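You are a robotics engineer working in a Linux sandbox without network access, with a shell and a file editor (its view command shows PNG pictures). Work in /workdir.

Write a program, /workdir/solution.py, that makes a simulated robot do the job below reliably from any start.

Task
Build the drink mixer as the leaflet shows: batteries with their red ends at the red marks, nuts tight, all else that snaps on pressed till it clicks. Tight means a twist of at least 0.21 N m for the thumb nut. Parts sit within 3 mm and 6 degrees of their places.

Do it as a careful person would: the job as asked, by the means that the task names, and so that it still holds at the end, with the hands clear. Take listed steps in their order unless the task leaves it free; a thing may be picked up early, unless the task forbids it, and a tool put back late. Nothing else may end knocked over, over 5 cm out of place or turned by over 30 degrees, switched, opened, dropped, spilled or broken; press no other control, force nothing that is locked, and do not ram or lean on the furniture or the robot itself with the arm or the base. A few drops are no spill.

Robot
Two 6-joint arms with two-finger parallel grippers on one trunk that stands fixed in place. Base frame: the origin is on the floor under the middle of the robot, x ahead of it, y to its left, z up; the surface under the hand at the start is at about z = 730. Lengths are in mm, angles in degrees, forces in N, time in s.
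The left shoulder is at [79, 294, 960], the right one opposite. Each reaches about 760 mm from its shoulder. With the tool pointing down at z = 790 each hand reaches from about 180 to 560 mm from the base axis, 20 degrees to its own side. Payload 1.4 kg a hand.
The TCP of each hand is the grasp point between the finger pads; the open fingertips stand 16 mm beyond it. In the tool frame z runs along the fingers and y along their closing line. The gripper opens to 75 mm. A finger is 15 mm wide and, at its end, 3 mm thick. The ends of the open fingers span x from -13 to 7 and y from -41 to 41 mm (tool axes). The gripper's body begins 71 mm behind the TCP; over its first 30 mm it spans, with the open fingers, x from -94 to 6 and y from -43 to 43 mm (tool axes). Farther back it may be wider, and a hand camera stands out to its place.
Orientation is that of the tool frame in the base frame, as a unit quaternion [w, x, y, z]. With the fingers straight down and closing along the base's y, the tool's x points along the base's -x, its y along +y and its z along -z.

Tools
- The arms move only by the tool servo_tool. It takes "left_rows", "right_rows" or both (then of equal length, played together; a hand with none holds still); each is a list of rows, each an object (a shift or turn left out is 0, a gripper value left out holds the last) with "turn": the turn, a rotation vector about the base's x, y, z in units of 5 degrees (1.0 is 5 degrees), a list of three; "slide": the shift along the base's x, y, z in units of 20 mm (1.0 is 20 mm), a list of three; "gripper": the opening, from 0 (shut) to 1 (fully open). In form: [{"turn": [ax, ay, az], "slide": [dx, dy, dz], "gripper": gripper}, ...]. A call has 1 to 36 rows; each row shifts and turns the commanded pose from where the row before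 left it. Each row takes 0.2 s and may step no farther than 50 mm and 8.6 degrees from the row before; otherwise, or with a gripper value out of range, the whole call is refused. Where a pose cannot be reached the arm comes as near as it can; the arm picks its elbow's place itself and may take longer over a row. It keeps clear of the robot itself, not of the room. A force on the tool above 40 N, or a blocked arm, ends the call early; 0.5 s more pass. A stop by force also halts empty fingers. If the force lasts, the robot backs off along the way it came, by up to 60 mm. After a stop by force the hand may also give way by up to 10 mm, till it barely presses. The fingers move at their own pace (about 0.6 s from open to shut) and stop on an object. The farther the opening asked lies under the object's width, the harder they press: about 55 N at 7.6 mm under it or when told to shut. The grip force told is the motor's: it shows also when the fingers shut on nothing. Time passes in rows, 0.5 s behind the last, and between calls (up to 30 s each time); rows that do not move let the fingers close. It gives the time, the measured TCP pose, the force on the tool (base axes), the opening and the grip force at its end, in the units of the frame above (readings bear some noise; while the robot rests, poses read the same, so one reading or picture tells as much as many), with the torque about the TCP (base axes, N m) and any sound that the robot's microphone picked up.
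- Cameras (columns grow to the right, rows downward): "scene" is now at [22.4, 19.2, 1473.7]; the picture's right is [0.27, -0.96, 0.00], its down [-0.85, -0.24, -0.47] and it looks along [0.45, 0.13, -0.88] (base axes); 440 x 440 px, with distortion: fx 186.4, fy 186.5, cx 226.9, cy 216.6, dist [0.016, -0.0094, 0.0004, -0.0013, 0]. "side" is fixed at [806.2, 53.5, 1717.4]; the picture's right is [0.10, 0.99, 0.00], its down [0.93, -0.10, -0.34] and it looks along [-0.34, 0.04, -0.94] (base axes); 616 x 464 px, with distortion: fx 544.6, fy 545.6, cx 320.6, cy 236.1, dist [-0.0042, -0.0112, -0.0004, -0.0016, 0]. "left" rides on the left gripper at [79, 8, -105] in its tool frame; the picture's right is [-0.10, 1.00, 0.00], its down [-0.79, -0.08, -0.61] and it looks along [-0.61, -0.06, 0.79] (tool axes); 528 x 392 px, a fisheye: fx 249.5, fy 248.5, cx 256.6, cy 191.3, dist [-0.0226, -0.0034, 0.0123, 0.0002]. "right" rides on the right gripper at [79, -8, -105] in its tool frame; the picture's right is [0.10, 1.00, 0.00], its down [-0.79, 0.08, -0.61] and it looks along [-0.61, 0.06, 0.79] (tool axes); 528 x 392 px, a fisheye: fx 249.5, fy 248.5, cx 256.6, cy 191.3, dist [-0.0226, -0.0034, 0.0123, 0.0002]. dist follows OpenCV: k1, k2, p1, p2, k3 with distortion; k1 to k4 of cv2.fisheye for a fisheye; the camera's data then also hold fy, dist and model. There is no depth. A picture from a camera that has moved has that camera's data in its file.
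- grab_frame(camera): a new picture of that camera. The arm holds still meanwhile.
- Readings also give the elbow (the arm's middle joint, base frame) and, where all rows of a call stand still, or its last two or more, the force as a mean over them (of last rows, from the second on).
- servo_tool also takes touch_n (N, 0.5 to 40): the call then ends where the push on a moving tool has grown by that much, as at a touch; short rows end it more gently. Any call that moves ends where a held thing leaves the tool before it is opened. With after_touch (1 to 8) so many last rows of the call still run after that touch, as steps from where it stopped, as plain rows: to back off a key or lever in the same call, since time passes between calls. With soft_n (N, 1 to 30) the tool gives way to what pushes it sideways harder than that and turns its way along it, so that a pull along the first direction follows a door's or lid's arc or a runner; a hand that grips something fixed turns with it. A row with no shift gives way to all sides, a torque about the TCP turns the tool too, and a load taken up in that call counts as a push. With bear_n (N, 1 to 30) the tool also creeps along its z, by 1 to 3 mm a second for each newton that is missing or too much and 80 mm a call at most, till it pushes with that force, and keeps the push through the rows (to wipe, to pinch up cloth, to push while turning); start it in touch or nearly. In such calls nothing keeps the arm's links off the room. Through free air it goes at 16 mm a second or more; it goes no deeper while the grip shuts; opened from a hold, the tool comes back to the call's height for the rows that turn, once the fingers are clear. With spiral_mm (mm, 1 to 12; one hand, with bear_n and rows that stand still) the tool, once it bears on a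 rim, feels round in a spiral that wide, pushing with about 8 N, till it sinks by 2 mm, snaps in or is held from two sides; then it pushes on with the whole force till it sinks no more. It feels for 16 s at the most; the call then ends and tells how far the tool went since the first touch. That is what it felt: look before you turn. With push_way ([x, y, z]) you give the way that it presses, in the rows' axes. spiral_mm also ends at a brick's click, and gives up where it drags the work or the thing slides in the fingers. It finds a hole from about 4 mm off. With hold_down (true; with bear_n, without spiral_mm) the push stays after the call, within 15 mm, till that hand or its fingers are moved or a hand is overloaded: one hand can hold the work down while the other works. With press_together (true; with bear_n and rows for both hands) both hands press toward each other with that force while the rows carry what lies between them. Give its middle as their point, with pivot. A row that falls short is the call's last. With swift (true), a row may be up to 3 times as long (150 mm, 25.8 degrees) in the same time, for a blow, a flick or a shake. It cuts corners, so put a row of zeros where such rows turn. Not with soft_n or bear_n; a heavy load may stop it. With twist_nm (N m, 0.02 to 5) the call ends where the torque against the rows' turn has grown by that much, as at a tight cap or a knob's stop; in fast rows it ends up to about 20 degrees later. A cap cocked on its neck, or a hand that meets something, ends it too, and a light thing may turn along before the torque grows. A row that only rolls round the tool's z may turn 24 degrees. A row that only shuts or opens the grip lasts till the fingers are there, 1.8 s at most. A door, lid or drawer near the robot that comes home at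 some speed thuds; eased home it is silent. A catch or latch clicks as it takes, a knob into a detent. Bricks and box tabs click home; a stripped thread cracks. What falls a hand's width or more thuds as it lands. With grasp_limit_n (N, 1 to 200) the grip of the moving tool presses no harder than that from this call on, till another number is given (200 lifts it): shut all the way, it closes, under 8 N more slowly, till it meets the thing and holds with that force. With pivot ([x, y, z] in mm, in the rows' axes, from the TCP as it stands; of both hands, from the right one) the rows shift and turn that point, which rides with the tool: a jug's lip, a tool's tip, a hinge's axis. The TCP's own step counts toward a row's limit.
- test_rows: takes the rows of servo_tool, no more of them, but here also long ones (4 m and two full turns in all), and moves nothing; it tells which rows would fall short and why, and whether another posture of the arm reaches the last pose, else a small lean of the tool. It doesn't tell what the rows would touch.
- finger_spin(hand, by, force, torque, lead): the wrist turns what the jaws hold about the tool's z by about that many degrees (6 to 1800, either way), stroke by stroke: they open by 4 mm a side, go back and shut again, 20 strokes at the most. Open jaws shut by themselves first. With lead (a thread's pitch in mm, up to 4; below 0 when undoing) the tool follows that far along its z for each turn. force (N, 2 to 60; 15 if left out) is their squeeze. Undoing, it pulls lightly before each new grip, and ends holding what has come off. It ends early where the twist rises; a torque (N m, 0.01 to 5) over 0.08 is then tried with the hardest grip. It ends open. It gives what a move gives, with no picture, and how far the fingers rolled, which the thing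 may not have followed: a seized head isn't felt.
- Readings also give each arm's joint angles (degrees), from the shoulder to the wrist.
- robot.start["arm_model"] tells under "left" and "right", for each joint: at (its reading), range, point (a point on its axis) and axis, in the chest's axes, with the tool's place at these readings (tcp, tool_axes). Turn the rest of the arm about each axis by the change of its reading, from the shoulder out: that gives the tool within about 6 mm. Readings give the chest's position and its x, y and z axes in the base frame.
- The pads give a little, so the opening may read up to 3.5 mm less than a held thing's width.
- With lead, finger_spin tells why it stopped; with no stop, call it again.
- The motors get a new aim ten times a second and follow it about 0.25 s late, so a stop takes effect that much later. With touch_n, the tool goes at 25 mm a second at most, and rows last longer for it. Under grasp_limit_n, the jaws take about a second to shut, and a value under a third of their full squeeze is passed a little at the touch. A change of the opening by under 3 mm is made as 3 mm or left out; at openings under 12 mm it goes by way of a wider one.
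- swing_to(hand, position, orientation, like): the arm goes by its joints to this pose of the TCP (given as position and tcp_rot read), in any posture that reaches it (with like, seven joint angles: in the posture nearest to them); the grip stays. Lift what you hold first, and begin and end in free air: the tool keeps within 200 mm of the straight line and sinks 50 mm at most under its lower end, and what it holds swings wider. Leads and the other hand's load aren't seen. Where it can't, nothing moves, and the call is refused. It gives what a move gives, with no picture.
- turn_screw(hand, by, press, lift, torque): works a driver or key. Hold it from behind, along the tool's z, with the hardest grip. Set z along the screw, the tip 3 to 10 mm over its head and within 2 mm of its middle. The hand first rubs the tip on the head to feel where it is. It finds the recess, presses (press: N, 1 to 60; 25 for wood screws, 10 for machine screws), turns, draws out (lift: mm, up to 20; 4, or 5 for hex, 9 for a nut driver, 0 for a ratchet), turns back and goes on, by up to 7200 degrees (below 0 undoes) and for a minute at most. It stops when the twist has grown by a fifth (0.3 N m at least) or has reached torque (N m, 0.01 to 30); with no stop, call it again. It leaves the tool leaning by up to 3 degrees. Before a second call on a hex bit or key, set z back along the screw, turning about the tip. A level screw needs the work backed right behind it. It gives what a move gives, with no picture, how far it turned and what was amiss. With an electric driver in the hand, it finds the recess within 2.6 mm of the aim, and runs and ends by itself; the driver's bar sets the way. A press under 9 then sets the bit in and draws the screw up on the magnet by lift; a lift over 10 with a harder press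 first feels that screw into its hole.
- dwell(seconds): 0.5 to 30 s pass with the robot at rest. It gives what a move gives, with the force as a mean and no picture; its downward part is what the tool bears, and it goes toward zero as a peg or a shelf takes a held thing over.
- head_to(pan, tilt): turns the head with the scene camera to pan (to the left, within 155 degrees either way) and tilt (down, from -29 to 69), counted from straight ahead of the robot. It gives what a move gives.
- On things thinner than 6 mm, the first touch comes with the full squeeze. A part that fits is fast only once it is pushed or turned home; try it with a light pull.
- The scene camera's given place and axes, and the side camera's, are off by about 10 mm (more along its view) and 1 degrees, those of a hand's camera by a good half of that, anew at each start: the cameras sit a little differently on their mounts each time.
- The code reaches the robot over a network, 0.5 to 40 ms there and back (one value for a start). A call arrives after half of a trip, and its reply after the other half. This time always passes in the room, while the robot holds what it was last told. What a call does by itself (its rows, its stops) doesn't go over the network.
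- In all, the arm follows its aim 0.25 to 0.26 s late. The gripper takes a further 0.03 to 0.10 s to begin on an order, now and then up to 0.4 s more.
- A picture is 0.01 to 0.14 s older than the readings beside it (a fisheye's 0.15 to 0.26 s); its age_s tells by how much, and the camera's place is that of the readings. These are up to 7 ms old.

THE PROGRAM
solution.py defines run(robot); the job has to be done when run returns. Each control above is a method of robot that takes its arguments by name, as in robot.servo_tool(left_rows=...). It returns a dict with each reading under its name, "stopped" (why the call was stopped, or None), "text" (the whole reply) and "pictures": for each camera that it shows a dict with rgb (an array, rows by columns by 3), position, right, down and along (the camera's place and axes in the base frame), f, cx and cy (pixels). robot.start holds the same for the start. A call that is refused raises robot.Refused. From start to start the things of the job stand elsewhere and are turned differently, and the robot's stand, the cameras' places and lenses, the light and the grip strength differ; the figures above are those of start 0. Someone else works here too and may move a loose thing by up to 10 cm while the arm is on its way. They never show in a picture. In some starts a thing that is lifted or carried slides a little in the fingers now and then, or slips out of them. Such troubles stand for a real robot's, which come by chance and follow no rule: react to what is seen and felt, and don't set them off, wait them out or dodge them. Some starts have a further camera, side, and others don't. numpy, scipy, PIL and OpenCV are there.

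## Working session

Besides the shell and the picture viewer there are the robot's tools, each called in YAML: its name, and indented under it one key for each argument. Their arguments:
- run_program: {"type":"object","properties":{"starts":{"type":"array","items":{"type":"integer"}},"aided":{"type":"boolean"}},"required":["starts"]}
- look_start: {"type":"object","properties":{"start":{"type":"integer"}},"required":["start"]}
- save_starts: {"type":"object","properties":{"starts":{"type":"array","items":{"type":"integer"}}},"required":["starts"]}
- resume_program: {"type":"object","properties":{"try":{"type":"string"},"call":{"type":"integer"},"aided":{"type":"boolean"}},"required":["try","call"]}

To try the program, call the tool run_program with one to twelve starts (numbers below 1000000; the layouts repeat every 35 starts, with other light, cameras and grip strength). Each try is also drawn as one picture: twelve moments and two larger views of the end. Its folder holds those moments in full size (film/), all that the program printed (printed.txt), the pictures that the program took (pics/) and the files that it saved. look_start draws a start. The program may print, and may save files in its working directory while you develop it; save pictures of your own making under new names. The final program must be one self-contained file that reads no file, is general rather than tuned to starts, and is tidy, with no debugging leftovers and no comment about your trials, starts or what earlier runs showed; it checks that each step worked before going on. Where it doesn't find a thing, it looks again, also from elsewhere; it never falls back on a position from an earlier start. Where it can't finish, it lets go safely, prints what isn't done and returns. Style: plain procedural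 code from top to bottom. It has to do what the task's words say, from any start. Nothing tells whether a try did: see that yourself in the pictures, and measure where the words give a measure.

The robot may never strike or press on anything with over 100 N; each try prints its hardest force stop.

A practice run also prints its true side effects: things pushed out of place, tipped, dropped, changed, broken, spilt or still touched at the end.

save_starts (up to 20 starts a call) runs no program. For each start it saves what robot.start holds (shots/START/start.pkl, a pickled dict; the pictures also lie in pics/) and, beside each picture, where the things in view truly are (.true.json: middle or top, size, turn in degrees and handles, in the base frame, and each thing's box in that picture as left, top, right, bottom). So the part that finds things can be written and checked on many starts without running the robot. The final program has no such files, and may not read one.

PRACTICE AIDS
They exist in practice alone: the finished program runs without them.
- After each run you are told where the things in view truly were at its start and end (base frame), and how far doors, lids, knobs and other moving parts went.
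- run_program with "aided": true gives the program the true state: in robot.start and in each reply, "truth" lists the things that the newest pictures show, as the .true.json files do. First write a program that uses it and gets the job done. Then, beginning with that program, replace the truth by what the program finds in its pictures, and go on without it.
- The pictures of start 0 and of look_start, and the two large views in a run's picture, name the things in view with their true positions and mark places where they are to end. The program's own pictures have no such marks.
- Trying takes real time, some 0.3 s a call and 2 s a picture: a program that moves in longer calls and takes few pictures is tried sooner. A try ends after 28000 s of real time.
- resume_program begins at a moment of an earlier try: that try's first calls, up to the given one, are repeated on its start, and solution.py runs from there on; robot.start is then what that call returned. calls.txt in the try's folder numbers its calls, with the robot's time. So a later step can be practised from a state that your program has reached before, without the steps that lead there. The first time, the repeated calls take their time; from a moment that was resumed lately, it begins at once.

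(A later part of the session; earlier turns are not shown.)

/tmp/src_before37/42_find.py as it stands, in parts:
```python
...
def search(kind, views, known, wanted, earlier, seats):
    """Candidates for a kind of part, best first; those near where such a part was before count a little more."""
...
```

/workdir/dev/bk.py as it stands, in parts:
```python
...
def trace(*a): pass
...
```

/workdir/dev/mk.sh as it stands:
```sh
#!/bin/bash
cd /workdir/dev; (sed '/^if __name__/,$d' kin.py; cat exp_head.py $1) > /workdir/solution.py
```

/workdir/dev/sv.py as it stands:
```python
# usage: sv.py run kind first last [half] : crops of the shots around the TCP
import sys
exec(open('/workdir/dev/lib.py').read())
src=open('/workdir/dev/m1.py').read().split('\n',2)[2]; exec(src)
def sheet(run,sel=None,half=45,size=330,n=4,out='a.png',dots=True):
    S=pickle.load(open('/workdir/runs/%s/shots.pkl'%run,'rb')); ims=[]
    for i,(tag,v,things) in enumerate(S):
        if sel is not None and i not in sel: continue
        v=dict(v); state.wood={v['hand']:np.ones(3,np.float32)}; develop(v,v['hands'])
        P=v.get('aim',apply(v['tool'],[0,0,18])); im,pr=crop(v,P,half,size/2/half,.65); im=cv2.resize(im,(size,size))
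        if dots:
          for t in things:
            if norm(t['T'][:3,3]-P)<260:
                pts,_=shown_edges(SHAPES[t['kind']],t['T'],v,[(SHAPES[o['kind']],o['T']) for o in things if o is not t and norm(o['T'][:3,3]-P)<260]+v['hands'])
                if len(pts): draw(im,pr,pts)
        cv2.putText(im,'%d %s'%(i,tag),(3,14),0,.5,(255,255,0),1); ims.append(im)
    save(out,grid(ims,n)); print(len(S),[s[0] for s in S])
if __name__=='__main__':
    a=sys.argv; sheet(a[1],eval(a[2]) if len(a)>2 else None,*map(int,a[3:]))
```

```bash
cd /workdir && cat src/60_paths* src/40_fit* && cat dev/t.sh dev/ed.py dev/w2.py dev/x1.py mk.sh
```

```text
# ---------------------------------------------------------------- keeping clear
# The room is a map of heights. Each margin has its own copy, widened and raised by that much.

CELL, MAP_CORNER, MAP_SIZE = 2.0, np.array([-40.0, -800.0]), (520, 800)
MARGINS = (0, 2, 4, 7, 10, 15, 22)
TIP = surface(finger(1, 0)[:1], 4)
FINGER = surface(finger(1, 0)[1:], 7)
FINGER = FINGER[FINGER[:, 2] < -6]
HAND_BODY = np.vstack([surface(PALM[:1] + CAMERA, 8), surface(PALM[1:], 12)])
MOTOR = surface(WRIST_MOTOR, 9)
SIGHT = np.linspace([79, 0, -105], [12, 0, -8], 40)
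BALL = surface([drum(-20, 20, 36)], 22)
LOADS = {kind: surface(shape, 7) for kind, shape in SHAPES.items()}


def cells(points):
    index = ((points[..., :2] - MAP_CORNER) / CELL).astype(int)
    return index[..., 0].clip(0, MAP_SIZE[0] - 1), index[..., 1].clip(0, MAP_SIZE[1] - 1)


def disc(radius):
    steps = np.arange(-int(radius), int(radius) + 1)
    return (np.hypot(steps[:, None], steps) <= radius + 0.01).astype(np.uint8)


def robot_heights():
    """The robot's own beam and shoulders; the arms keep off them by their readings, so these errors are added."""
    x, y = MAP_CORNER[:, None, None] + CELL * np.indices(MAP_SIZE)
    reads = [(hand, pose([260, side, 780], pointing(0, 0))) for hand in SIDE for side in (0, 250 * SIDE[hand])]
    off = np.max([apply(true_flange(hand, T, state.errors[hand], 0), [0, 0, -80]) - apply(T, [0, 0, -80]) for hand, T in reads], 0)
    beam = (860 + off[2]) * ((x < 164 + off[0]) & (np.abs(y) < 430))
    return np.maximum(beam, 1030 * (np.hypot(x - 60, np.abs(y) - 300) < 55)).astype(np.float32)


def map_clutter(views):
    """The heights of all that is not a known thing, and where the table top is bare.
    Space is free where pictures look through it at the table or at a known thing, or where only known things hide it."""
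    x, y = (corner + 2 * CELL * (np.arange(size // 2) + 0.5) for corner, size in zip(MAP_CORNER, MAP_SIZE))
    sights = []
    for view in views:
        wood = cv2.erode(is_wood(view).astype(np.uint8), np.ones((2, 2)))
        sight = np.where(np.isfinite(view["depth"]), view["depth"] + 4, np.where(wood, 1e4, -1))
        sights.append(sight.astype(np.float32) * view["field"] * view["clear"])
    heights = np.full((len(x), len(y)), TABLE + 280, np.float32)
    for z in TABLE + np.array([160, 130, 100, 80, 60, 45, 32, 22, 14, 7, 0]):
        sight, away = np.swapaxes([laid_out(view, sight, x, y, z) for view, sight in zip(views, sights)], 0, 1)
        heights[((sight > away).sum(0) >= 2) | ((sight > 0).sum(0) >= 3 + 1.5 * (sight < 0).sum(0))] = z
    heights = cv2.resize(ndimage.median_filter(heights, 3), MAP_SIZE[::-1], interpolation=cv2.INTER_NEAREST)
    for thing in state.things:
        heights[footprint(thing, 2)] = TABLE
    bare = cv2.morphologyEx((heights == TABLE).astype(np.uint8), cv2.MORPH_OPEN, disc(4))
    edge = ndimage.median_filter(bare.argmax(0), 151).clip(None, 170)
    heights[np.arange(MAP_SIZE[0])[:, None] < edge + 3] = TABLE
    heights[(heights < TABLE + 25) & (cv2.dilate(robot_heights(), disc(12)) > 0)] = TABLE
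    return np.maximum(heights, robot_heights()), (bare > 0) & (np.arange(MAP_SIZE[0])[:, None] > edge)


def footprint(thing, margin, T=None):
    covered = np.zeros(MAP_SIZE, np.uint8)
    i, j = cells(apply(thing["T"] if T is None else T, LOADS[thing["kind"]]))
    cv2.fillConvexPoly(covered, cv2.convexHull(np.c_[j, i]), 1)
    return cv2.dilate(covered, disc(margin / CELL)) > 0


def all_but(*without):
    return [thing for thing in state.things if not any(thing is other for other in without)]


def grounded(kind, T):
    """This pose, raised if the part would reach into the table."""
    return raised(T, max(0, TABLE + 0.3 - apply(T, LOADS[kind])[:, 2].min()) if kind != "base" else 0)


def room(*without, also=()):
    """The height maps of all that stands about, save these things."""
    heights = state.clutter.copy()
    for thing in [*all_but(*without), *also]:
        points = apply(thing["T"], SKINS[thing["kind"]])
        np.maximum.at(heights, cells(points), points[:, 2].astype(np.float32))
    return np.array([cv2.dilate(heights, disc(margin / CELL)) + 0.7 * margin for margin in MARGINS])


def joints(hand, T):
    """The true joint angles for a true pose."""
    return inverse(hand, inv(state.foot[hand]) @ T)


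def joint_slack(hand, q):
    """How many degrees the joints have left; the elbow is kept from going straight."""
    return min(joint_room(q - state.offsets[hand]), q[2] - state.offsets[hand][2] - 27)


def arm(hand, q):
    """The tool's pose and points along the middle of the arm, from the elbow to the fingers."""
    T, places, axes = forward(hand, q)
    hand_points = apply(T, [(-44, 0, -120), (-60, 0, -75), (-10, 30, -75), (-10, -30, -75), (-10, 0, -20), (80, 0, -105)])
    spine = np.vstack([np.linspace(places[2], places[3], 6), places[4], apply(T, [-44, 0, -205]), places[4] + 60 * SIDE[hand] * axes[4], hand_points])
    return state.foot[hand] @ T, apply(state.foot[hand], spine)


def margin_of(maps, points):
    i, j = cells(points)
    passed = (points[:, 2] > maps[:, i, j]).all(1)
    return MARGINS[passed.sum() - 1] if passed[0] else -1


def clearances(hand, q, width, maps):
    """How far the fingertips, and how far the rest of the arm, keep from the room."""
    T, spine = arm(hand, q)
    tips, fingers = (apply(T, np.vstack([half + [0, width / 2, 0], half * [1, -1, 1] - [0, width / 2, 0]])) for half in (TIP, FINGER))
    outward, up = unit(spine[8] - spine[6]), unit(spine[5] - spine[6])
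    motor = apply(pose(spine[6], np.c_[up, np.cross(outward, up), outward]), MOTOR)
    rest = np.vstack([fingers, apply(T, HAND_BODY), motor, (spine[3:8, None] + BALL).reshape(-1, 3)])
    return margin_of(maps, tips) if tips[:, 2].min() > TABLE else -1, min(margin_of(maps, rest), 2 * (rest[:, 2].min() - TABLE))


def clearance(hand, q, width, maps, load, other):
    """How far the arm, and the points of its load, keep from the room and from the other arm's spine."""
    T, spine = arm(hand, q)
    ends = apply(T, np.vstack([[0, 0, 16]] + ([] if load is None else [load])))
    return min(*clearances(hand, q, width, maps), margin_of(maps, ends), ends[:, 2].min() - TABLE, norm(spine[:, None] - other).min() - 95)


def spine_of(hand):
    return arm(hand, joints(hand, tool(hand)))[1]


def swing(hand, first, last):
    """Joint angles on the straight way between two postures, about 15 mm of the hand's travel apart."""
    return np.linspace(first, last, math.ceil(norm((last - first) * [9, 8, 7, 4, 3, 2]) / 15) + 2)


def route(hand, goal, maps, width, load):
    """Postures that lead to the goal well clear of everything, or None."""
    start, other = tool(hand), spine_of(OTHER[hand])
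    ends = [joints(hand, start), joints(hand, goal)]
    limits = JOINT_LOW + state.offsets[hand] + [3, 3, 10, 3, 3, 3], JOINT_HIGH + state.offsets[hand] - 3
    tight = [(T[:3, 3], clearance(hand, q, width, maps, load, other)) for T, q in zip((start, goal), ends)]
    homes = [pose([x, y * SIDE[hand], z], pointing(0, tilt)) for x, y, z, tilt in
             ((300, 300, 1010, 0), (380, 150, 1050, 25), (420, 300, 1080, 35), (380, 450, 1040, 20))]
    for T in (start, goal):
        back = -rot([0, 0, bearing(hand, T[:3, 3])])[:, 0]
        steps = [UP * up + back * inward for up, inward in ((50, 0), (110, 0), (110, 70), (190, 30), (190, 130), (20, 90), (280, 110))]
        homes += [shifted(T, step) for step in steps + [-70 * T[:3, 2]]]
    stops = ends + [joints(hand, T).clip(*limits) for T in homes]
    lengths = np.array([[len(swing(hand, a, b)) + 3.0 for b in stops] for a in stops])
    for margin in (22, 15, 10, 4):
        costs, checked = lengths.copy(), set()
        while True:
            total, before = sparse.csgraph.dijkstra(costs, indices=1, return_predecessors=True)
            if total[0] > 1e5:
                break
            chain = [0]
            while chain[-1] != 1:
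                chain.append(before[chain[-1]])
            for a, b in zip(chain, chain[1:]):
                if (a, b) not in checked and not all(
                        clearance(hand, q, width, maps, load, other) >=
                        min([margin] + [max(0, norm(arm(hand, q)[0][:3, 3] - at) - 25) / 4 + least - 3 for at, least in tight])
                        for q in swing(hand, stops[a], stops[b])):
                    costs[a, b] = costs[b, a] = 1e6
                    break
                checked.add((a, b))
            else:
                return [stops[k] for k in chain]
    return None


def back_out(hand):
    """Takes the hand straight up to where it last came in from free air."""
    relax(hand)
    rise = state.way_out[hand] - tool(hand)[2, 3]
    if rise > 6:
        follow(hand, [raised(tool(hand), rise)], 10)
    state.way_out[hand] = 0


def withdraw(hand, maps):
    """Feels a short way out of a tight spot, upward or back along the fingers, whichever leaves more room."""
    T = tool(hand)
    ways = [[shifted(T, way * length) for length in (10, 25, 40, 60)] for way in (UP, unit(UP - T[:3, 2]), -T[:3, 2])]
    best = max(ways, key=lambda way: sum(sum(clearances(hand, joints(hand, step), state.width[hand], maps)) for step in way))
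    follow(hand, best, 10, touch_n=8)


def travel(hand, goal, maps=None):
    """Takes the hand, and what it holds, through free air to the goal."""
    back_out(hand)
    held = state.held if hand == state.hand else None
    load = held and apply(inv(held["G"]), LOADS[held["kind"]])
    maps = room(held) if maps is None else maps
    for _ in range(4):
        stops = route(hand, goal, maps, state.width[hand], load)
        if stops is None:
            withdraw(hand, maps)
            continue
        rows, last = [], state.read[hand]
        for first, then in zip(stops, stops[1:]):
            path = [as_read(hand, arm(hand, q)[0]) for q in swing(hand, first, then)[::-2][::-1]]
            rows += rows_along(last, path, 40) + [{}]
            last = path[-1]
        servo(hand, rows)
        state.aim[hand] = state.read[hand]
        if state.reply["stopped"]:
            raise Trouble("stopped on the way")
        if norm(gap(tool(hand), goal)[0]) < 15:
            state.way_out[hand] = goal[2, 3]
            return
    raise Trouble("no clear way")


def park(hand):
    if norm(gap(tool(hand), mirrored(hand, *PARK))[0]) > 30:
        travel(hand, mirrored(hand, *PARK))


def work_with(hand, width):
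    """Parks the other hand and sets this one's empty fingers, where they have room, to a width."""
    park(OTHER[hand])
    back_out(hand)
    state.hand, maps, q = hand, room(), joints(hand, tool(hand))
    if min(min(clearances(hand, q, passed, maps)) for passed in np.linspace(state.width[hand], width, 6)) < 4:
        park(hand)
    jaws(hand, width)
# ---------------------------------------------------------------- fitting shapes to pictures

def shown_edges(shape, T, view, others):
    """The shape's edge points, with their directions, that lie open to this picture."""
    eye = view["T"][:3, 3]
    own_eye = apply(inv(T), eye)
    found = edges(shape, own_eye)
    found = found[~hides(shape, found[:, :3], own_eye, -0.25)]
    points, ways = apply(T, found[:, :3]), found[:, 3:] @ T[:3, :3].T
    keep = sample(view["field"], project(view, points)) > 0.99
    for other, place in others:
        if keep.any():
            keep[keep] = ~hides(other, apply(inv(place), points[keep]), apply(inv(place), eye), 1.0)
    return points[keep], ways[keep]


def edge_pixels(view, points, ways):
    """Each edge point's pixel, the edge's direction and normal there, and the pixel's move per mm along each axis."""
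    at = project(view, points)
    slopes = (project(view, points[:, None] + 0.1 * np.eye(3)) - at[:, None]) / 0.1
    along = unit(np.einsum("nk,nkj->nj", ways, slopes))
    return at, along, along[:, ::-1] * [1, -1], slopes


def contrast(change):
    """How strong a change of colour is; a mere change of brightness, as at a shadow, counts less."""
    return norm(change - 0.4 * change.mean(-1, keepdims=True))


def slide_onto(shape, T, views, radius, others=()):
    """The level shift, within the radius, at which the shape's edges meet the most contrast."""
    steps = np.arange(-radius, radius + 0.1, 1.0)
    shifts = np.stack(np.meshgrid(steps, steps, [0], indexing="ij"), -1).reshape(-1, 3)
    merit = np.zeros(len(shifts))
    for view in views:
        points, ways = shown_edges(shape, T, view, [*others, *view["hands"]])
        if len(points):
            every = len(points) // 80 + 1
            at, _, across, slopes = edge_pixels(view, points[::every], ways[::every])
            pixels, across = at[:, None] + shifts @ slopes, across[:, None] * 0.8
            strength = contrast(sample(view["colour"], pixels + across) - sample(view["colour"], pixels - across))
            merit += (strength / (strength + 0.12)).sum(0)
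    return shifted(T, shifts[merit.argmax()])


def seek_edges(view, points, ways, span):
    """How many pixels off each edge point the picture has its edge, how clear that is, and the pixels per mm of shift."""
    at, along, across, slopes = edge_pixels(view, points, ways)
    steps = np.arange(-span - 1, span + 1.1, 0.5)
    pixels = at[:, None] + steps[:, None] * across[:, None]
    profile = sum(sample(view["colour"], pixels + aside * along[:, None]) for aside in (-1, 0, 1)) / 3
    change = contrast(profile[:, 2:] - profile[:, :-2])
    before, middle, after = change[:, :-2], change[:, 1:-1], change[:, 2:]
    merit = ((middle >= before) & (middle > after)) * np.minimum(middle, 0.1 + 0.3 * middle) * np.exp(-(steps[2:-2] / span) ** 2)
    best = np.arange(len(at)), merit.argmax(1)
    offset = steps[2:-2][best[1]] + 0.25 * (after - before)[best] / np.maximum((2 * middle - before - after)[best], 1e-6)
    strength = np.maximum(middle[best] * (merit[best] > 0) - 0.015, 0)
    return offset.clip(-span, span), strength / (strength + 0.04), np.einsum("nj,nkj->nk", across, slopes)


def fit(shape, T, views, spread, others=(), frame=None, spans=(4, 3, 2, 1.5, 1.5)):
    """Moves a shape, within a spread given in the frame's axes, onto the pictures' edges.
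    Gives its pose and how well its edges are borne out, from 0 to 1."""
    frame = T if frame is None else frame
    moved, placed, match = np.zeros(6), T, 0.0
    for span in spans:
        rows = []
        for view in views:
            points, ways = shown_edges(shape, placed, view, [*others, *view["hands"]])
            if len(points):
                offset, clarity, slopes = seek_edges(view, points, ways, span)
                slopes = slopes @ frame[:3, :3]
                rows.append(np.c_[slopes, np.radians(np.cross(apply(inv(frame), points), slopes)), offset, clarity])
        if sum(map(len, rows)) < 8:
            return T, 0.0
        rows = np.vstack(rows)
        J, offset, clarity, step = rows[:, :6], rows[:, 6], rows[:, 7], np.zeros(6)
        for scale in (span, span / 2, span / 3, span / 4):
            weight = clarity / (1 + ((offset - J @ step) / scale) ** 2)
            step = np.linalg.solve((J.T * weight) @ J + np.diag(np.power(spread, -2.0)), J.T @ (weight * offset) - moved / np.square(spread))
        moved = moved + step
        placed = frame @ step_pose(moved) @ inv(frame) @ T
        match = np.mean(clarity * np.exp(-((offset - J @ step) / 0.8) ** 2))
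    return placed, match
#!/bin/bash
# t.sh RUN first last
awk -v a=$2 -v b=$3 '$1>=a && $1<=b' /workdir/runs/$1/trace.txt | grep -v found | cut -c1-${4:-140}
def edit(p,*pairs):
    p='/workdir/'+p; s=open(p).read()
    for a,b in pairs:
        assert s.count(a)==1,(p,a,s.count(a))
        s=s.replace(a,b)
    open(p,'w').write(s)
def redo(p,name,text):
    """replace top-level def name"""
    import re
    p='/workdir/'+p; s=open(p).read(); m=re.search(r'^def %s\(.*?(?=^\S|\Z)'%name,s,re.S|re.M); assert m,name
    s=s[:m.start()]+(text.strip('\n')+'\n\n\n' if text else '')+s[m.end():]; open(p,'w').write(s.rstrip('\n')+'\n')
# w2.py RUN call kind : picks and rakes for each loose part of a kind at a checkpoint
exec(open('/workdir/dev/lk.py').read().split("if __name__")[0])
def why(run,n,k):
  load_state(run,n)
  for t in loose(k):
    m=apply(t['T'],MIDDLES[k]); o=[run,k,m.round(),'axis',t['T'][:3,2].round(1),'r',[int(reach(h,m)) for h in SIDE]]
    keep=state.clutter
    for name,f in(('empty',lambda:room(*state.things)),('bare',lambda:room(*state.things)),('base',lambda:room(*movable(),t)),('all',lambda:room(t))):
        state.clutter=robot_heights().clip(TABLE) if name=='empty' else keep
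        maps=f(); w=ways_to(k,t['T'],maps); r=plan_rake(t,maps)
        o+=['|',name,'pick %d'%best_ease(w),*([(lambda x:(x[0][0],x[1],HOLDS[k][x[1]]['tilt']))(max(w,key=w.get))] if w else []),'rake',r and (int(r[0]),r[3].round()[:2].tolist())]
    print(*o,flush=True)
def showmap(run,n,fn='a.png',box=(150,900,-550,550)):
    load_state(run,n); h=room()[0]; g=((h-TABLE)/150).clip(0,1)**.5
    im=np.dstack([g*255,g*255,g*255]); c=state.clutter>TABLE; im[c]*=[1,.6,.6]; im[(~state.bare)&(h<=TABLE)]=[0,0,90]
    im=im.astype(np.uint8)[::-1,::-1].copy()
    for t in state.things:
        i,j=cells(apply(t['T'],MIDDLES[t['kind']])); cv2.putText(im,t['kind'][:4],(int(MAP_SIZE[1]-j),int(MAP_SIZE[0]-i)),0,.35,(0,255,0),1)
    return im[MAP_SIZE[0]-int((box[1]+40)/2):MAP_SIZE[0]-int((box[0]+40)/2),int((800-box[3])/2):int((800-box[2])/2)]
if __name__=='__main__':
    why(sys.argv[1],int(sys.argv[2]),sys.argv[3])
def beam_probe():
    hand='right'
    for tilt,roll in((-20,0),(-35,0),(-50,0)):
        o=[]
        for x in (190,180,170,160,150,135):
            T=fingertips_at(np.array([x,-60,733.]),pointing(0,tilt,roll)); s,t=gap(state.read[hand],T)
            try: r=state.robot.test_rows(right_rows=[row(s,t)]); o.append((x,r['text'][:130].replace('\n',' ')))
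            except Exception as e: o.append((x,str(e)[:100]))
        for a in o: trace('BEAM',tilt,*a)
def awkward():
    maps=room(*movable())
    for t in movable():
        k=t['kind']; w=ways_to(k,t['T'],maps)
        if k!='battery': w={a:b for a,b in w.items() if HOLDS[k][a[1]]['seats']}
        if best_ease(w)<14 or (k!='battery' and tilt_of(t['T'])>45) or t['T'][0,3]<200:
            DEV.n[k]=DEV.n.get(k,0)+1
            if DEV.n[k]<7: move_away(t,the_base()['T'],np.zeros(MAP_SIZE,bool)); return False
    return True
def build():
    DEV.n={}
    if min(t['T'][0,3] for t in movable())<200: beam_probe()
    persevere(place_base); persevere(awkward)
#!/bin/bash
# usage: mk.sh final | mk.sh 'python line for DEV settings' [more dev files] -> solution.py
cd /workdir
if [ "$1" = final ]; then for f in src/*.py; do grep -v '#D$' $f; echo; echo; done | python3 -c "import sys,re; print(re.sub(r'\n{4,}','\n\n\n',sys.stdin.read()).rstrip())" > solution.py
else (for f in src/*.py dev/hooks.py "${@:2}"; do cat $f; echo; echo; done; echo "$1") > solution.py; fi
python3 -m py_compile solution.py
```

```bash
cd /workdir && dev/t.sh 038_start175 1150 1330 170
```

```text
1159   touch (-2.3, 0) -2.0 [ -0.7  -0.7 144.1] [-0.6  0.4 -0. ] F[-2.4  0.8 -0.8]
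1170   touch (2.3, 0) -1.7 [  0.   -6.  144.4] [-1.   0.1  0.3] F[ 0.9 -0.8  1.4]
1182   touch (-1.2, 2) -1.8 [  0.9  -1.3 144.3] [-0.6  0.5 -0.2] F[ 0.7 -0.6  1.6]
1196   touch (-1.2, -2) -2.0 [ -2.3  -1.5 144.1] [-0.7  0.4  0.2] F[ 0.2 -0.6 -2. ]
1208   touch (1.2, 2) -1.9 [  1.5  -4.7 144.2] [-0.7  0.4 -0. ] F[ 0.7 -0.6  0.6]
1222   touch (1.2, -2) -7.9 [ -2.6  -3.4 138.2] [-0.5  0.2 -0.1] F[0.6 0.7 1.4]
1222   down 138.1 [ -2.6  -3.4 138.2] [-0.5  0.2 -0.1] F[0.6 0.7 1.4]
1223   pushed [ -3.2   9.5 117.5] [ 3.3 -0.  -0.6] F[ 4.  -2.   2.2]
1232   in hand [3.  0.4 0.1] [ 0.2 -1.7  0. ] m 0.84 0.58 0.58 0.60
1232   base [-8.  -0.6  1.2] [-0.3  0.3  0. ] m 0.56
1238   in hand [ 0.1 -0.  -0. ] [-0.  -0.1  0. ] m 0.82 0.59 0.55 0.57
1238   base [-1.8  0.3  0.6] [-0.1 -0.2  0. ] m 0.21
1238 TROUBLE the base is not where it was @ fit_next mount <genexpr> insert refit_base
1242   in hand [ 0.  -0.1  0. ] [-0. -0. -0.] m 0.81 0.57 0.53 0.54
1254   fit sleeve [-0.1 -0.3  1.8] [-0.   0.1 -0. ] m 0.76 c 0.75
1306 CK 1241s cpu 195s
1306 JOB sleeve [305. 202.] [104.   0.] ('left', 18) tilt 28 255 210 merit 44
1310   fit sleeve [ 2.3  4.8 -0.7] [-0.2  0.1  0. ] m 0.43 c 0.89
1314   fit sleeve [-1.4 -0.5 -0.9] [-0.   0.4  0. ] m 0.28 c 0.86
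1317   fit sleeve [-1.  -1.5 -2.1] [-0.1 -0.   0.1] m 0.38 c 0.73
1319   shut sleeve [-0.6  0.  -0.2] [-0.3 -0.1  0.2] w 16.4
1320   in hand [0.2 1.  0. ] [ 0.6 -0.   0. ] m 0.45
1322   in hand [-0.3  0.   0.4] [ 0.   0.2 -0. ] m 0.52 0.50 0.46 0.33
1325   in hand [-0.4 -0.3 -0.1] [-0.2  0.2  0. ] m 0.45 0.35 0.35 0.33
1325   base [ 4.2 -0.7  0.4] [-0.3  0.2 -0.1] m 0.42
```

```bash
cd /workdir && dev/t.sh 038_start175 1660 1730 170; echo ....; dev/t.sh 038_start175 1950 2030 170; cat dev/pk.py | head -40; cat dev/hooks.py
```

```text
1661   in hand [ 0.1 -0.2 -2.2] [-0. -2.  0.] m 0.48 0.51 0.45 0.26
1661   base [ 0.5 -2.3  0.2] [ 0.1  0.3 -0.1] m 0.66
1668   in hand [ 0.1 -0.1 -0.1] [ 0.  -0.2  0. ] m 0.43 0.40 0.23 0.21
1668   base [1.3 1.9 0.8] [-0.1 -0.1  0.1] m 0.64
1679   touch (6, 0) -0.6 [5.9 0.1 3.4] [-0.3  0.3  0.1] F[1.1 0.3 2.6]
1692   touch (0, 0) -5.4 [-0.6 -0.8 -1.4] [-0.4  0.3  0.1] F[1.  0.3 3.8]
1692   down -1.4 [-0.6 -0.8 -1.4] [-0.4  0.3  0.1] F[1.  0.3 3.8]
1696   base [ 0.1 -0.8  0.7] [-0.2  0.   0.1] m 0.64
1696   SITS nut [ 0.3 -0.3 -0.3] [ 0.   0.1 -0. ] m 0.33 0.33 c 0.95
1696 CK 1556s cpu 222s
1696 TIGHTEN left 10 330 180
1701   base [-10.6   2.1  -3.9] [0.5 1.5 0.2] m 0.45
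1702    ! left hand out of reach, approached as far as the arm can: row 3 (row 3: joint 4 at its end (1 is at the shoulder); short by 5.0 mm and 2.0 degrees)
1702   held back [-0.8 -0.5 -6. ] [0.1 0.7 0.1] [-2.6, 1.7, -3.8]
1702 TROUBLE the hand is held back @ fit_nuts tighten settle
1703    ! left hand out of reach, approached as far as the arm can: row 1 (row 1: joint 4 at its end (1 is at the shoulder); short by 5.0 mm and 0.0 degrees)
....
1951   touch (6, 0) 0.5 [-5.9 -0.6  4.5] [-0.2  0.2  0. ] F[ 0.4 -0.1  2.3]
1964   touch (0, 0) -3.2 [-0.7 -0.5  0.8] [-0.4  0.4 -0.1] F[-0.1  0.2 -0.6]
1964   down 0.8 [-0.7 -0.5  0.8] [-0.4  0.4 -0.1] F[-0.1  0.2 -0.6]
1968   base [-0.  -1.   0.5] [-0.  -0.2 -0.3] m 0.63
1968   SITS nut [-1.1 -1.2 -0. ] [-0.2 -0.4  0. ] m 0.52 0.52 c 0.81
1968 CK 1856s cpu 245s
1968 TIGHTEN left 42 315 165
1973    ! left hand out of reach, approached as far as the arm can: row 1 (row 1: joint 4 at its end (1 is at the shoulder); short by 10.0 mm and 1.0 degrees)
1975   base [-3.6 -1.6 -1.4] [ 0.3 -0.2  0.3] m 0.53
1988   stroke 0 151 [ 9.3 15.9  7.4] 166.0 [0.09, 0.64, 0.09]
1994   held back [-4.4 30.1 -1.1] [6.4 3.3 0.6] [1.7, -5.5, 1.4]
1994 TROUBLE the hand is held back @ fit_nuts tighten settle
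# usage: pk.py RUNPREFIX half size ncol start:call ... : one look each
exec(open('/workdir/dev/lk.py').read().split("if __name__")[0])
a=sys.argv; ims=[]
for x in a[5:]:
    s,n=x.split(':'); run='%s_start%s'%(a[1],s); load_state(run)
    for l in looks(run,int(n),int(n)):
        im=tile(*l,int(a[2]),int(a[3])); cv2.putText(im,'s'+s,(60,14),0,.5,(255,255,0),1); ims.append(im)
save('a.png',grid(ims,int(a[4])))
import pickle, os, time, glob, traceback
np.set_printoptions(precision=1,suppress=True,linewidth=220)
DEV=SimpleNamespace(out=None,log=None,shots=[],resume={},stop=None,probe=(),t0=time.time(),troubles=0,most=3)
class Stop(BaseException): pass
class Rec:
    def __init__(s,robot,n=0): s.r=robot; s.start=robot.start; s.Refused=robot.Refused; s.n=n
    def __getattr__(s,n):
        def f(**k):
            r=getattr(s.r,n)(**k); s.n+=1
            x=' | '.join(l for l in r['text'].split('\n') if l.startswith(('heard','stopped')) or 'out of reach' in l)
            if x: trace('   !',x[:170])
            if n=='servo_tool':
                if DEV.log is None: DEV.log=open('servo.txt','w',buffering=1)
                for h in SIDE:
                    rows=k.get(h+'_rows')
                    if rows: print(s.n,h[0],len(rows),20*np.sum([x.get('slide',[0,0,0]) for x in rows],0),5*np.sum([x.get('turn',[0,0,0]) for x in rows],0),'->',np.array(r[h+'_position']),np.array(r[h+'_joint angles']),np.array(r[h+'_wrist_force']),r[h+'_gripper_width'],'%.1f'%r['t'],file=DEV.log)
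            if r.get('truth'): DEV.truth=r['truth']
            return r
        return f
def trace(*a):
    if DEV.out is None: DEV.out=open('trace.txt','w',buffering=1)
    print(getattr(state.robot,'n',0),*a,file=DEV.out)
def part_at(hand,seat):
    T=inv(the_base()['T'])@tool(hand)@inv(state.held['G']); s,t=gap(seat,T)
    return '%s %s F%s'%(s,t,np.array(state.reply[hand+'_wrist_force']))
def slim(v): return {k:x for k,x in v.items() if k not in('colour','field','depth',*PAINTS)}
def flush_shots():
    for s in DEV.shots:
        os.makedirs('looks',exist_ok=True); pickle.dump((s[0],s[1],[dict(t) for t in state.things]),open('looks/%04d.pkl'%s[0],'wb'))
    DEV.shots=[]
_look=look
def look(hand):
    flush_shots(); v=_look(hand); DEV.shots.append((state.robot.n,slim(v))); return v
_take_stock=take_stock
def take_stock(views):
    flush_shots(); os.makedirs('ck',exist_ok=True); pickle.dump([slim(v) for v in views],open('ck/views%04d.pkl'%state.robot.n,'wb')); _take_stock(views)
def checkpoint_now():
    flush_shots(); d={k:v for k,v in vars(state).items() if k!='robot'}; d['reply']=dict(d['reply'],pictures={})
    os.makedirs('ck',exist_ok=True); pickle.dump(d,open('ck/%04d.pkl'%state.robot.n,'wb')); trace('CK %ds cpu %ds'%(time.time()-DEV.t0,time.process_time()))
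    if DEV.stop and DEV.stop(): raise Stop
def trace_trouble(t):
    flush_shots(); trace('TROUBLE',t,'@',*[f.name for f in traceback.extract_tb(t.__traceback__)[1:]]); DEV.troubles+=1
    if DEV.troubles>DEV.most: raise Stop
def rel_truth(*names):
    r=state.robot.grab_frame(camera='side' if 'side' in state.robot.start['pictures'] else 'scene'); tr=r.get('truth')
    if not tr: return
    tr=tr['things'] if isinstance(tr,dict) else tr
    b=[t for t in tr if t['name']=='mixer base'][0]; B=yawed(b['yaw'],[*b['centre'][:2],730])
    trace('  truth',[(t['name'],apply(inv(B),t['centre']).round(1).tolist(),t['tilt']) for t in tr if any(n in t['name'] for n in names) and norm(np.array(t['centre'][:2])-b['centre'][:2])<135])
def resume(robot,fn):
    vars(state).update(pickle.load(open(fn,'rb'))); state.robot=Rec(robot,int(os.path.basename(fn)[:4])); note(robot.start); state.aim=dict(state.read)
def run(robot):
    try:
        if DEV.resume: resume(robot,DEV.resume)
        else: begin(Rec(robot))
        build()
    except Stop: print('stopped for a look')
    finally: flush_shots(); trace('END %ds cpu %ds'%(time.time()-DEV.t0,time.process_time()))
```

```bash
cd /workdir && dev/t.sh 038_start175 1100 1160 170; awk '$1>=1969 && $1<=1996' runs/038_start175/servo.txt | cut -c1-200; python3 dev/pk.py 038 260 330 4 175:1701 175:1696 175:1975 175:1968 175:1232 175:1238 175:1135 175:1325
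```

```text
1101   base [1.  1.3 0. ] [-0.1  0.3 -0. ] m 0.49
1101   SITS sleeve [ 0.8 -0.6  0.1] [-0.1 -0.2 -0. ] m 0.56 0.54 c -0.24
1101 CK 1055s cpu 165s
1101 JOB sleeve [ 573.2 -176.4] [104.   0.] ('left', 24) tilt 63 300 270 merit 35
1109   fit sleeve [-0.5  4.4 -0.1] [-0.  0. -0.] m 0.27 c 0.75
1115   fit sleeve [-0.5 -2.3 -0.8] [-0.1  0.1 -0.1] m 0.36 c 0.65
1119   fit sleeve [ 0.5 -1.8 -0.9] [-0.   0.1 -0. ] m 0.37 c 0.75
1123   shut sleeve [-0.2  0.7  0. ] [-0.3  0.2 -0. ] w 16.6
1124   in hand [0.4 1.1 0. ] [ 0.7 -0.2  0. ] m 0.45
1126   in hand [-0.8 -0.  -4. ] [ 0.   0.5 -0. ] m 0.49 0.60 0.52 0.42
1130   in hand [-0.1 -0.1  0. ] [-0.   0.1  0. ] m 0.83 0.59 0.57 0.59
1130   base [-3.9  5.1 -0.1] [ 0.4 -0.9  0. ] m 0.47
1135   in hand [-0.  -0.1 -0. ] [-0.  0. -0.] m 0.84 0.60 0.61 0.62
1135   base [-0.2 -1.2 -1. ] [ 0.3 -0.2  0.3] m 0.39
1145   touch (0, 0) -4.0 [ -1.5  -3.4 142.1] [-0.9  0.6  0.2] F[-0.2  0.7  1.7]
1159   touch (-2.3, 0) -2.0 [ -0.7  -0.7 144.1] [-0.6  0.4 -0. ] F[-2.4  0.8 -0.8]
1969 l 2 [-0.2  0.3  8.9] [-0.6 -0.9  0.1] -> [475.2 -19.  973.2] [ 35.7  43.2   0.   48.4  62.5  74.2 -41.7] [ 2.3 -1.6  0.3] 35.1 2648.7
1970 l 2 [0 0 0] [0 0 0] -> [474.9 -19.2 973.2] [ 35.7  43.2   0.   48.5  62.5  74.1 -41.6] [ 2.1 -0.6  0.4] 38.0 2649.6
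1971 l 31 [ -6.6  -6.2 -25.3] [  5.3 -19.5 118.9] -> [501.4 -59.5 963.6] [ 47.   60.2   0.   23.5  75.5 131.5  86.1] [-4.4  5.7 -4.9] 38.0 2656.5
1972 l 5 [-33.9  33.1 -15.7] [ 8.2  8.1 -0.2] -> [452.6 -11.  921.6] [ 47.2  54.9   0.   40.2  81.7 131.2  85.8] [ 5.5 -5.3  0.2] 38.0 2658.0
1973 l 4 [ 14.9 -15.4  26.3] [-4.6 -4.3  0.2] -> [453.1 -11.3 927. ] [ 47.2  54.5   0.   39.9  81.9 131.2  85.9] [ 6.4 -6.8  0.9] 38.2 2658.8
1974 l 4 [ 14.6 -14.9  20.9] [-4.  -3.8  0.3] -> [469.2 -27.1 960. ] [ 47.1  53.9   0.   34.2  80.5 131.5  86.1] [ 0.3 -0.1 -1.5] 38.0 2660.1
1976 l 7 [ -6.2  -2.2 -33. ] [1.9 2.  0.6] -> [460.9 -25.9 937.2] [ 47.7  55.3   0.   36.5  81.  131.7  87.8] [ 3.7 -4.8  3.7] 38.2 2662.3
1977 l 3 [  2.5  -4.3 -10.6] [-0.3 -0.2 -0.2] -> [461.8 -27.  925.1] [ 47.9  56.4   0.   37.1  80.  132.   87.8] [ 2.9 -2.7  1.8] 38.2 2663.4
1978 l 2 [ 1.3 -2.5  1.2] [-0.9 -0.5 -0.1] -> [460.8 -27.3 922. ] [ 47.9  55.9   0.   38.6  79.  131.8  88. ] [ 3.3 -1.7  0.9] 38.2 2664.3
1979 l 3 [ 2.5 -2.7  4.5] [-1.  -0.8 -0.3] -> [460.8 -27.2 922.1] [ 47.9  55.9   0.   38.7  79.  131.8  88.1] [ 0.9 -0.5 -0.9] 38.2 2665.4
1980 l 2 [ 2.5 -2.7  4.3] [-1.  -0.7 -0.3] -> [460.8 -27.  922.8] [ 47.8  55.4   0.   39.5  78.3 131.6  87.6] [ 0.7  0.1 -1.7] 38.2 2666.4
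1981 l 2 [ 2.8 -2.3  3.6] [-0.9 -0.9  0.1] -> [460.9 -27.1 925. ] [ 47.8  55.3   0.   39.1  78.7 131.6  87.5] [-0.8  1.  -1.1] 38.2 2667.3
1982 l 2 [ 2.6 -2.4  1.4] [-0.8 -0.7  0.1] -> [461.8 -27.9 925.4] [ 47.8  55.1   0.   39.5  78.  131.5  87.4] [ 3.2 -3.2 -0.4] 38.2 2668.2
1983 l 2 [ 1.6 -1.1  0.8] [-0.5 -0.5  0.1] -> [461.5 -27.7 926.6] [ 47.7  54.7   0.   39.9  77.8 131.2  87.2] [ 1.  -0.8 -0.1] 38.0 2669.1
1984 l 3 [-17.2  19.6  -5.5] [5.3 4.8 0.3] -> [459.2 -27.3 925.8] [ 47.8  55.3   0.   38.7  79.3 131.   88.2] [ 4.1 -2.5 -1.4] 38.5 2670.2
1985 l 2 [-2.3  0.4 -0.8] [0.2 0.6 0.6] -> [458.8 -27.8 925.4] [ 47.8  55.5   0.   38.3  79.8 130.9  89.3] [ 2.6  0.2 -2.2] 38.5 2671.1
1986 l 2 [0 0 0] [0 0 0] -> [461.4 -31.3 926.2] [ 47.9  55.9   0.   37.5  79.3 130.9  89.2] [ 3.2 -1.3  0. ] 26.8 2672.2
1987 l 1 [ 0.  0. -3.] [0. 0. 0.] -> [461.6 -31.4 926.2] [ 47.9  55.9   0.   37.7  79.1 130.9  89.1] [ 6.8 -6.2  1.3] 26.8 2673.0
1988 l 30 [ 9.  13.6  2. ] [  15.4  -14.9 -148.7] -> [452.3  -5.9 938.4] [ 28.9  27.8   0.   87.8  35.1  48.4 -75.8] [ 2.6 -4.3  1. ] 27.3 2681.9
1989 l 3 [-15.5   8.3  14. ] [-6.  -9.4 -0. ] -> [431.6  -0.4 944.7] [ 29.   17.7   0.  105.8  17.4  46.9 -75.7] [ 4.9 -5.8  1.6] 27.0 2683.0
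1990 l 2 [0 0 0] [0 0 0] -> [435.4  12.5 937.3] [ 28.3  17.5   0.  106.3  19.   49.7 -77.4] [ 0.5 -1.3  0.8] 37.2 2684.2
1991 l 26 [ 29.  -40.5 -11.6] [ -6.6  33.6 147.3] -> [464.3 -59.5 933.5] [ 48.7  48.9   0.   49.7  64.2 127.7  87.6] [ 0.3 -2.2  0. ] 36.7 2689.9
1992 l 8 [-2.6 31.2 -6.5] [8.5 2.5 0.8] -> [464.5 -57.9 930. ] [ 49.1  51.5   0.   45.8  67.8 129.3  88.1] [  2.  -11.1   1.7] 36.4 2692.0
1993 l 3 [  2.8 -29.6   3. ] [-6.2 -2.4 -0.4] -> [465.2 -60.  930.8] [ 49.2  52.3   0.   44.1  68.7 129.2  88.4] [-2.  -1.3 -0.6] 36.7 2693.1
1994 l 2 [ 0.7 -2.1  0.8] [-0.1 -0.   0.2] -> [465.9 -60.6 930. ] [ 49.3  53.5   0.   42.   70.1 129.6  88.8] [ 1.7 -5.5  1.4] 36.9 2694.0
1995 l 4 [-0.2  0.8 20.9] [ 0. -0.  0.] -> [459.8 -29.1 938.8] [ 48.1  55.    0.   36.7  80.7 131.6  88.6] [-0.8  2.2 -2.2] 37.2 2695.3
1996 l 4 [ -5.9  30.7 -12.1] [6.6 3.1 1.3] -> [467.6  -9.5 931.9] [ 46.9  55.5   0.   38.1  81.3 134.9  88.2] [-1.9  3.4 -2.4] 37.2 2696.7
```

View /workdir/v/a.png

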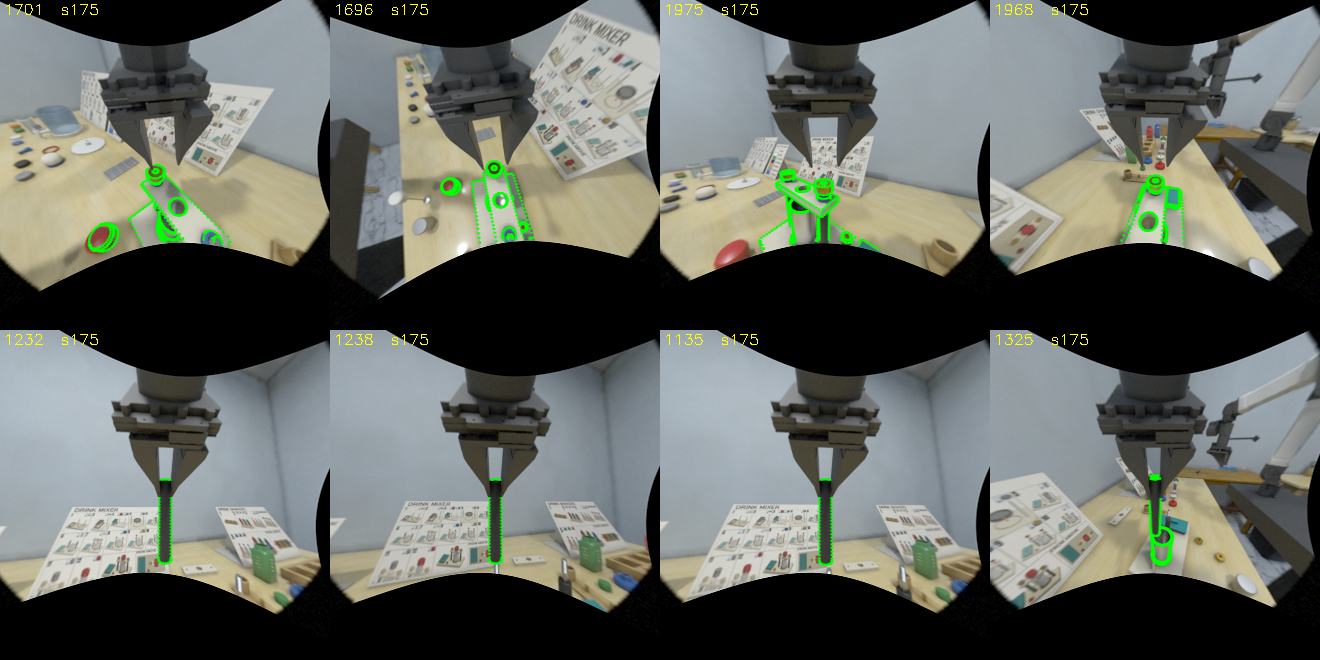

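```bash
cd /workdir && cat > dev/js.py <<'E'
# js.py runs... : per job kind/tilt: touches and outcome
import sys,glob,re,collections
st=collections.defaultdict(list)
for pre in sys.argv[2:]:
  for f in sorted(glob.glob('/workdir/runs/%s_start*/trace.txt'%pre)):
    cur=None
    for l in open(f):
        w=l.split()
        if len(w)<2: continue
        if w[1]=='JOB': cur=[w[2],int(re.search(r'tilt (\d+)',l).group(1)),0,f.split('/')[-2]+'@'+w[0]]
        elif cur and w[1]=='touch': cur[2]+=1
        elif cur and w[1] in('CK','TROUBLE'):
            st[cur[0],cur[1]].append(str(cur[2])+('X('+cur[3][1:].replace('_start',':')+')' if w[1]=='TROUBLE' else '')); cur=None
for k in sorted(st):
    if k[0] in sys.argv[1].split(',') or sys.argv[1]=='all': print(k,' '.join(st[k]))
E
ls runs | sed 's/_start.*//' | uniq -c | tr '\n' ' '; python3 dev/js.py all 034 035 036 037 038; grep -h TIGHTEN runs/03[4-8]*/trace.txt | awk '{print $4, $5-$6}' | sort -n | uniq -c | tr '\n' ';'
```

```text
     12 026      12 027      11 028       1 030       1 031       1 032       1 033       1 034      10 035       8 036      12 037       9 038 ('battery', 0) 4 0X(35:73@258) 1 1 1 1 1 1 1 2 2 1 1 2 1 2 1 2 2 2
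('battery', 10) 0X(38:181@255)
('battery', 22) 1 1 1 5 1 2 1 1 2 1 9X(35:79@274) 1 1 3 1 1 1 1 4 1 1 1 1 1 1 1 1 1 4 1 1 0X(37:149@111) 2 2 1 1 3 1 1 2 1 1 1 1 1 1 1 1 1 1 1 2 1 1 1
('battery', 32) 1 1 2 1 3
('beaker', 0) 4 2 28X(38:187@1076) 28X(38:187@1555)
('beaker', 10) 1 0X(35:85@548) 1 1
('beaker', 20) 1 1 2 1 1 1 2 1 1 1 3
('beaker', 28) 1 1 1 1 1
('beaker', 69) 1
('beaker', 75) 1 0X(35:79@1009) 1
('bridge', 0) 1 3 1 1
('bridge', 10) 1 3
('bridge', 20) 1 2 1
('bridge', 28) 1 2 0X(38:196@647)
('bridge', 35) 2 1
('cover', 0) 2 2 2 2 2 3
('cover', 10) 2 3 2 2 2 2 2
('cover', 20) 2 2 2
('cover', 28) 3
('dish', 42) 2
('dish', 48) 2 2 3 2 3 2 2 2 2 2 2 2 2 2 2
('dish', 52) 2
('knob', 0) 1 20 2 2 1 1
('knob', 10) 5 1 1 1 1 5 1 3
('knob', 20) 1 1
('knob', 35) 2
('motor', 0) 1
('motor', 10) 1
('motor', 20) 1 1 1 1 1 0X(38:178@1540) 1
('motor', 28) 1 1 1 1
('nut', 0) 0X(35:74@1288) 4 3 4 3
('nut', 10) 20 2 2 2 2 2 3
('nut', 20) 4 2 2 7 2 2 2 2 3 6
('nut', 28) 2
('nut', 30) 2
('nut', 35) 6
('ring', 0) 1
('ring', 10) 1 4 1 1 1 1 1
('ring', 20) 1 1 1 1 1 1 1 2 1 1 2 1 1
('ring', 28) 2 1 1
('ring', 42) 2
('ring', 48) 1
('sleeve', 20) 1 1 1 1
('sleeve', 28) 1 9 1 1 1 1 1 3 2 1 1 0X(38:194@720) 1
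('sleeve', 35) 1 1 1 1 1 1 2
('sleeve', 42) 2 1 2 1
('sleeve', 63) 7X(38:175@1101)
('whisk', 20) 2
('whisk', 28) 3
('whisk', 35) 2 2 3 2 4 2 2 2
('whisk', 42) 1X(35:80@1648)
('whisk', 48) 2 3
      2 0 180;      2 10 150;      1 10 165;     10 10 180;      1 20 135;      4 20 150;      1 28 135;      1 28 150;      1 35 135;      2 42 150;      1 52 135;
```

```bash
cd /workdir && cat dev/lk.py; grep -h " base .* m 0\.[0-3]" runs/03[5-8]*/trace.txt | awk '{print $NF}' | sort | uniq -c | tr '\n' ' '; echo; grep " base .* m 0\.\([0-2]\|3[0-3]\)" runs/03[5-8]*/trace.txt | cut -c6-120
```

```text
# usage: lk.py RUN first last [half size ncol] : crops of the looks between these call numbers
exec(open('/workdir/dev/sv.py').read().split("def sheet")[0])
def load_state(run,n=9999):
    f=[f for f in sorted(glob.glob('/workdir/runs/%s/ck/[0-9]*.pkl'%run)) if int(f[-8:-4])<=n][-1]; vars(state).update(pickle.load(open(f,'rb'))); return int(f[-8:-4])
def looks(run,a,b):
    for f in sorted(glob.glob('/workdir/runs/%s/looks/*.pkl'%run)):
        if a<=int(f[-8:-4])<=b:
            n,v,things=pickle.load(open(f,'rb')); yield n,develop(v,v['hands']),things
def tile(n,v,things,half=45,size=330,dots=True):
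    P=apply(v['tool'],[0,0,18]); im,pr=crop(v,P,half,size/2/half,.65); im=cv2.resize(im,(size,size))
    for t in things:
        if dots and norm(t['T'][:3,3]-P)<260:
            pts,_=shown_edges(SHAPES[t['kind']],t['T'],v,[(SHAPES[o['kind']],o['T']) for o in things if o is not t and norm(o['T'][:3,3]-P)<260]+v['hands'][:2])
            if len(pts): draw(im,pr,pts)
    cv2.putText(im,str(n),(3,14),0,.5,(255,255,0),1); return im
trace=print
if __name__=='__main__':
    a=sys.argv; run=a[1]; load_state(run); x=list(map(int,a[4:]))+[45,330,4][len(a)-4:]
    save('a.png',grid([tile(*l,x[0],x[1]) for l in looks(run,int(a[2]),int(a[3]))][:16],x[2]))
      1 0.21       2 0.22       1 0.24       1 0.25       1 0.27       2 0.28       1 0.29       2 0.33       2 0.34       3 0.35       2 0.36       5 0.37       4 0.38      11 0.39 
035_start74/trace.txt:236   base [-2.3  1.7 -1.5] [-2.2  9.1  1.5] m 0.24
035_start78/trace.txt:1565   base [-3.9  1.3  1.9] [0.8 0.2 1.9] m 0.29
035_start80/trace.txt:1699   base [-1.9  3.7  1.9] [ 0.2  0.1 -0.5] m 0.33
036_start105/trace.txt:218   base [-10.6  -0.5   0.3] [0.9 1.7 1.2] m 0.22
036_start121/trace.txt:198   base [ 1.6  0.8 -1.2] [-1.8  6.6  1.7] m 0.27
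038_start175/trace.txt:271   base [ 3.7 -0.7 -0.7] [-0.1  0.   0. ] m 0.33
038_start175/trace.txt:910   base [11.   0.6 -0.4] [0.6 0.2 1.1] m 0.28
038_start175/trace.txt:1238   base [-1.8  0.3  0.6] [-0.1 -0.2  0. ] m 0.21
038_start175/trace.txt:1485   base [ 5.5 -5.8  1.6] [-0.1 -0.2  1.1] m 0.28
038_start179/trace.txt:232   base [9.1 4.1 0.2] [-0.1 -0.2  1.5] m 0.25
038_start181/trace.txt:287   base [ 0.5  1.1 -0. ] [ 0.  -0.3 -0.4] m 0.22
```

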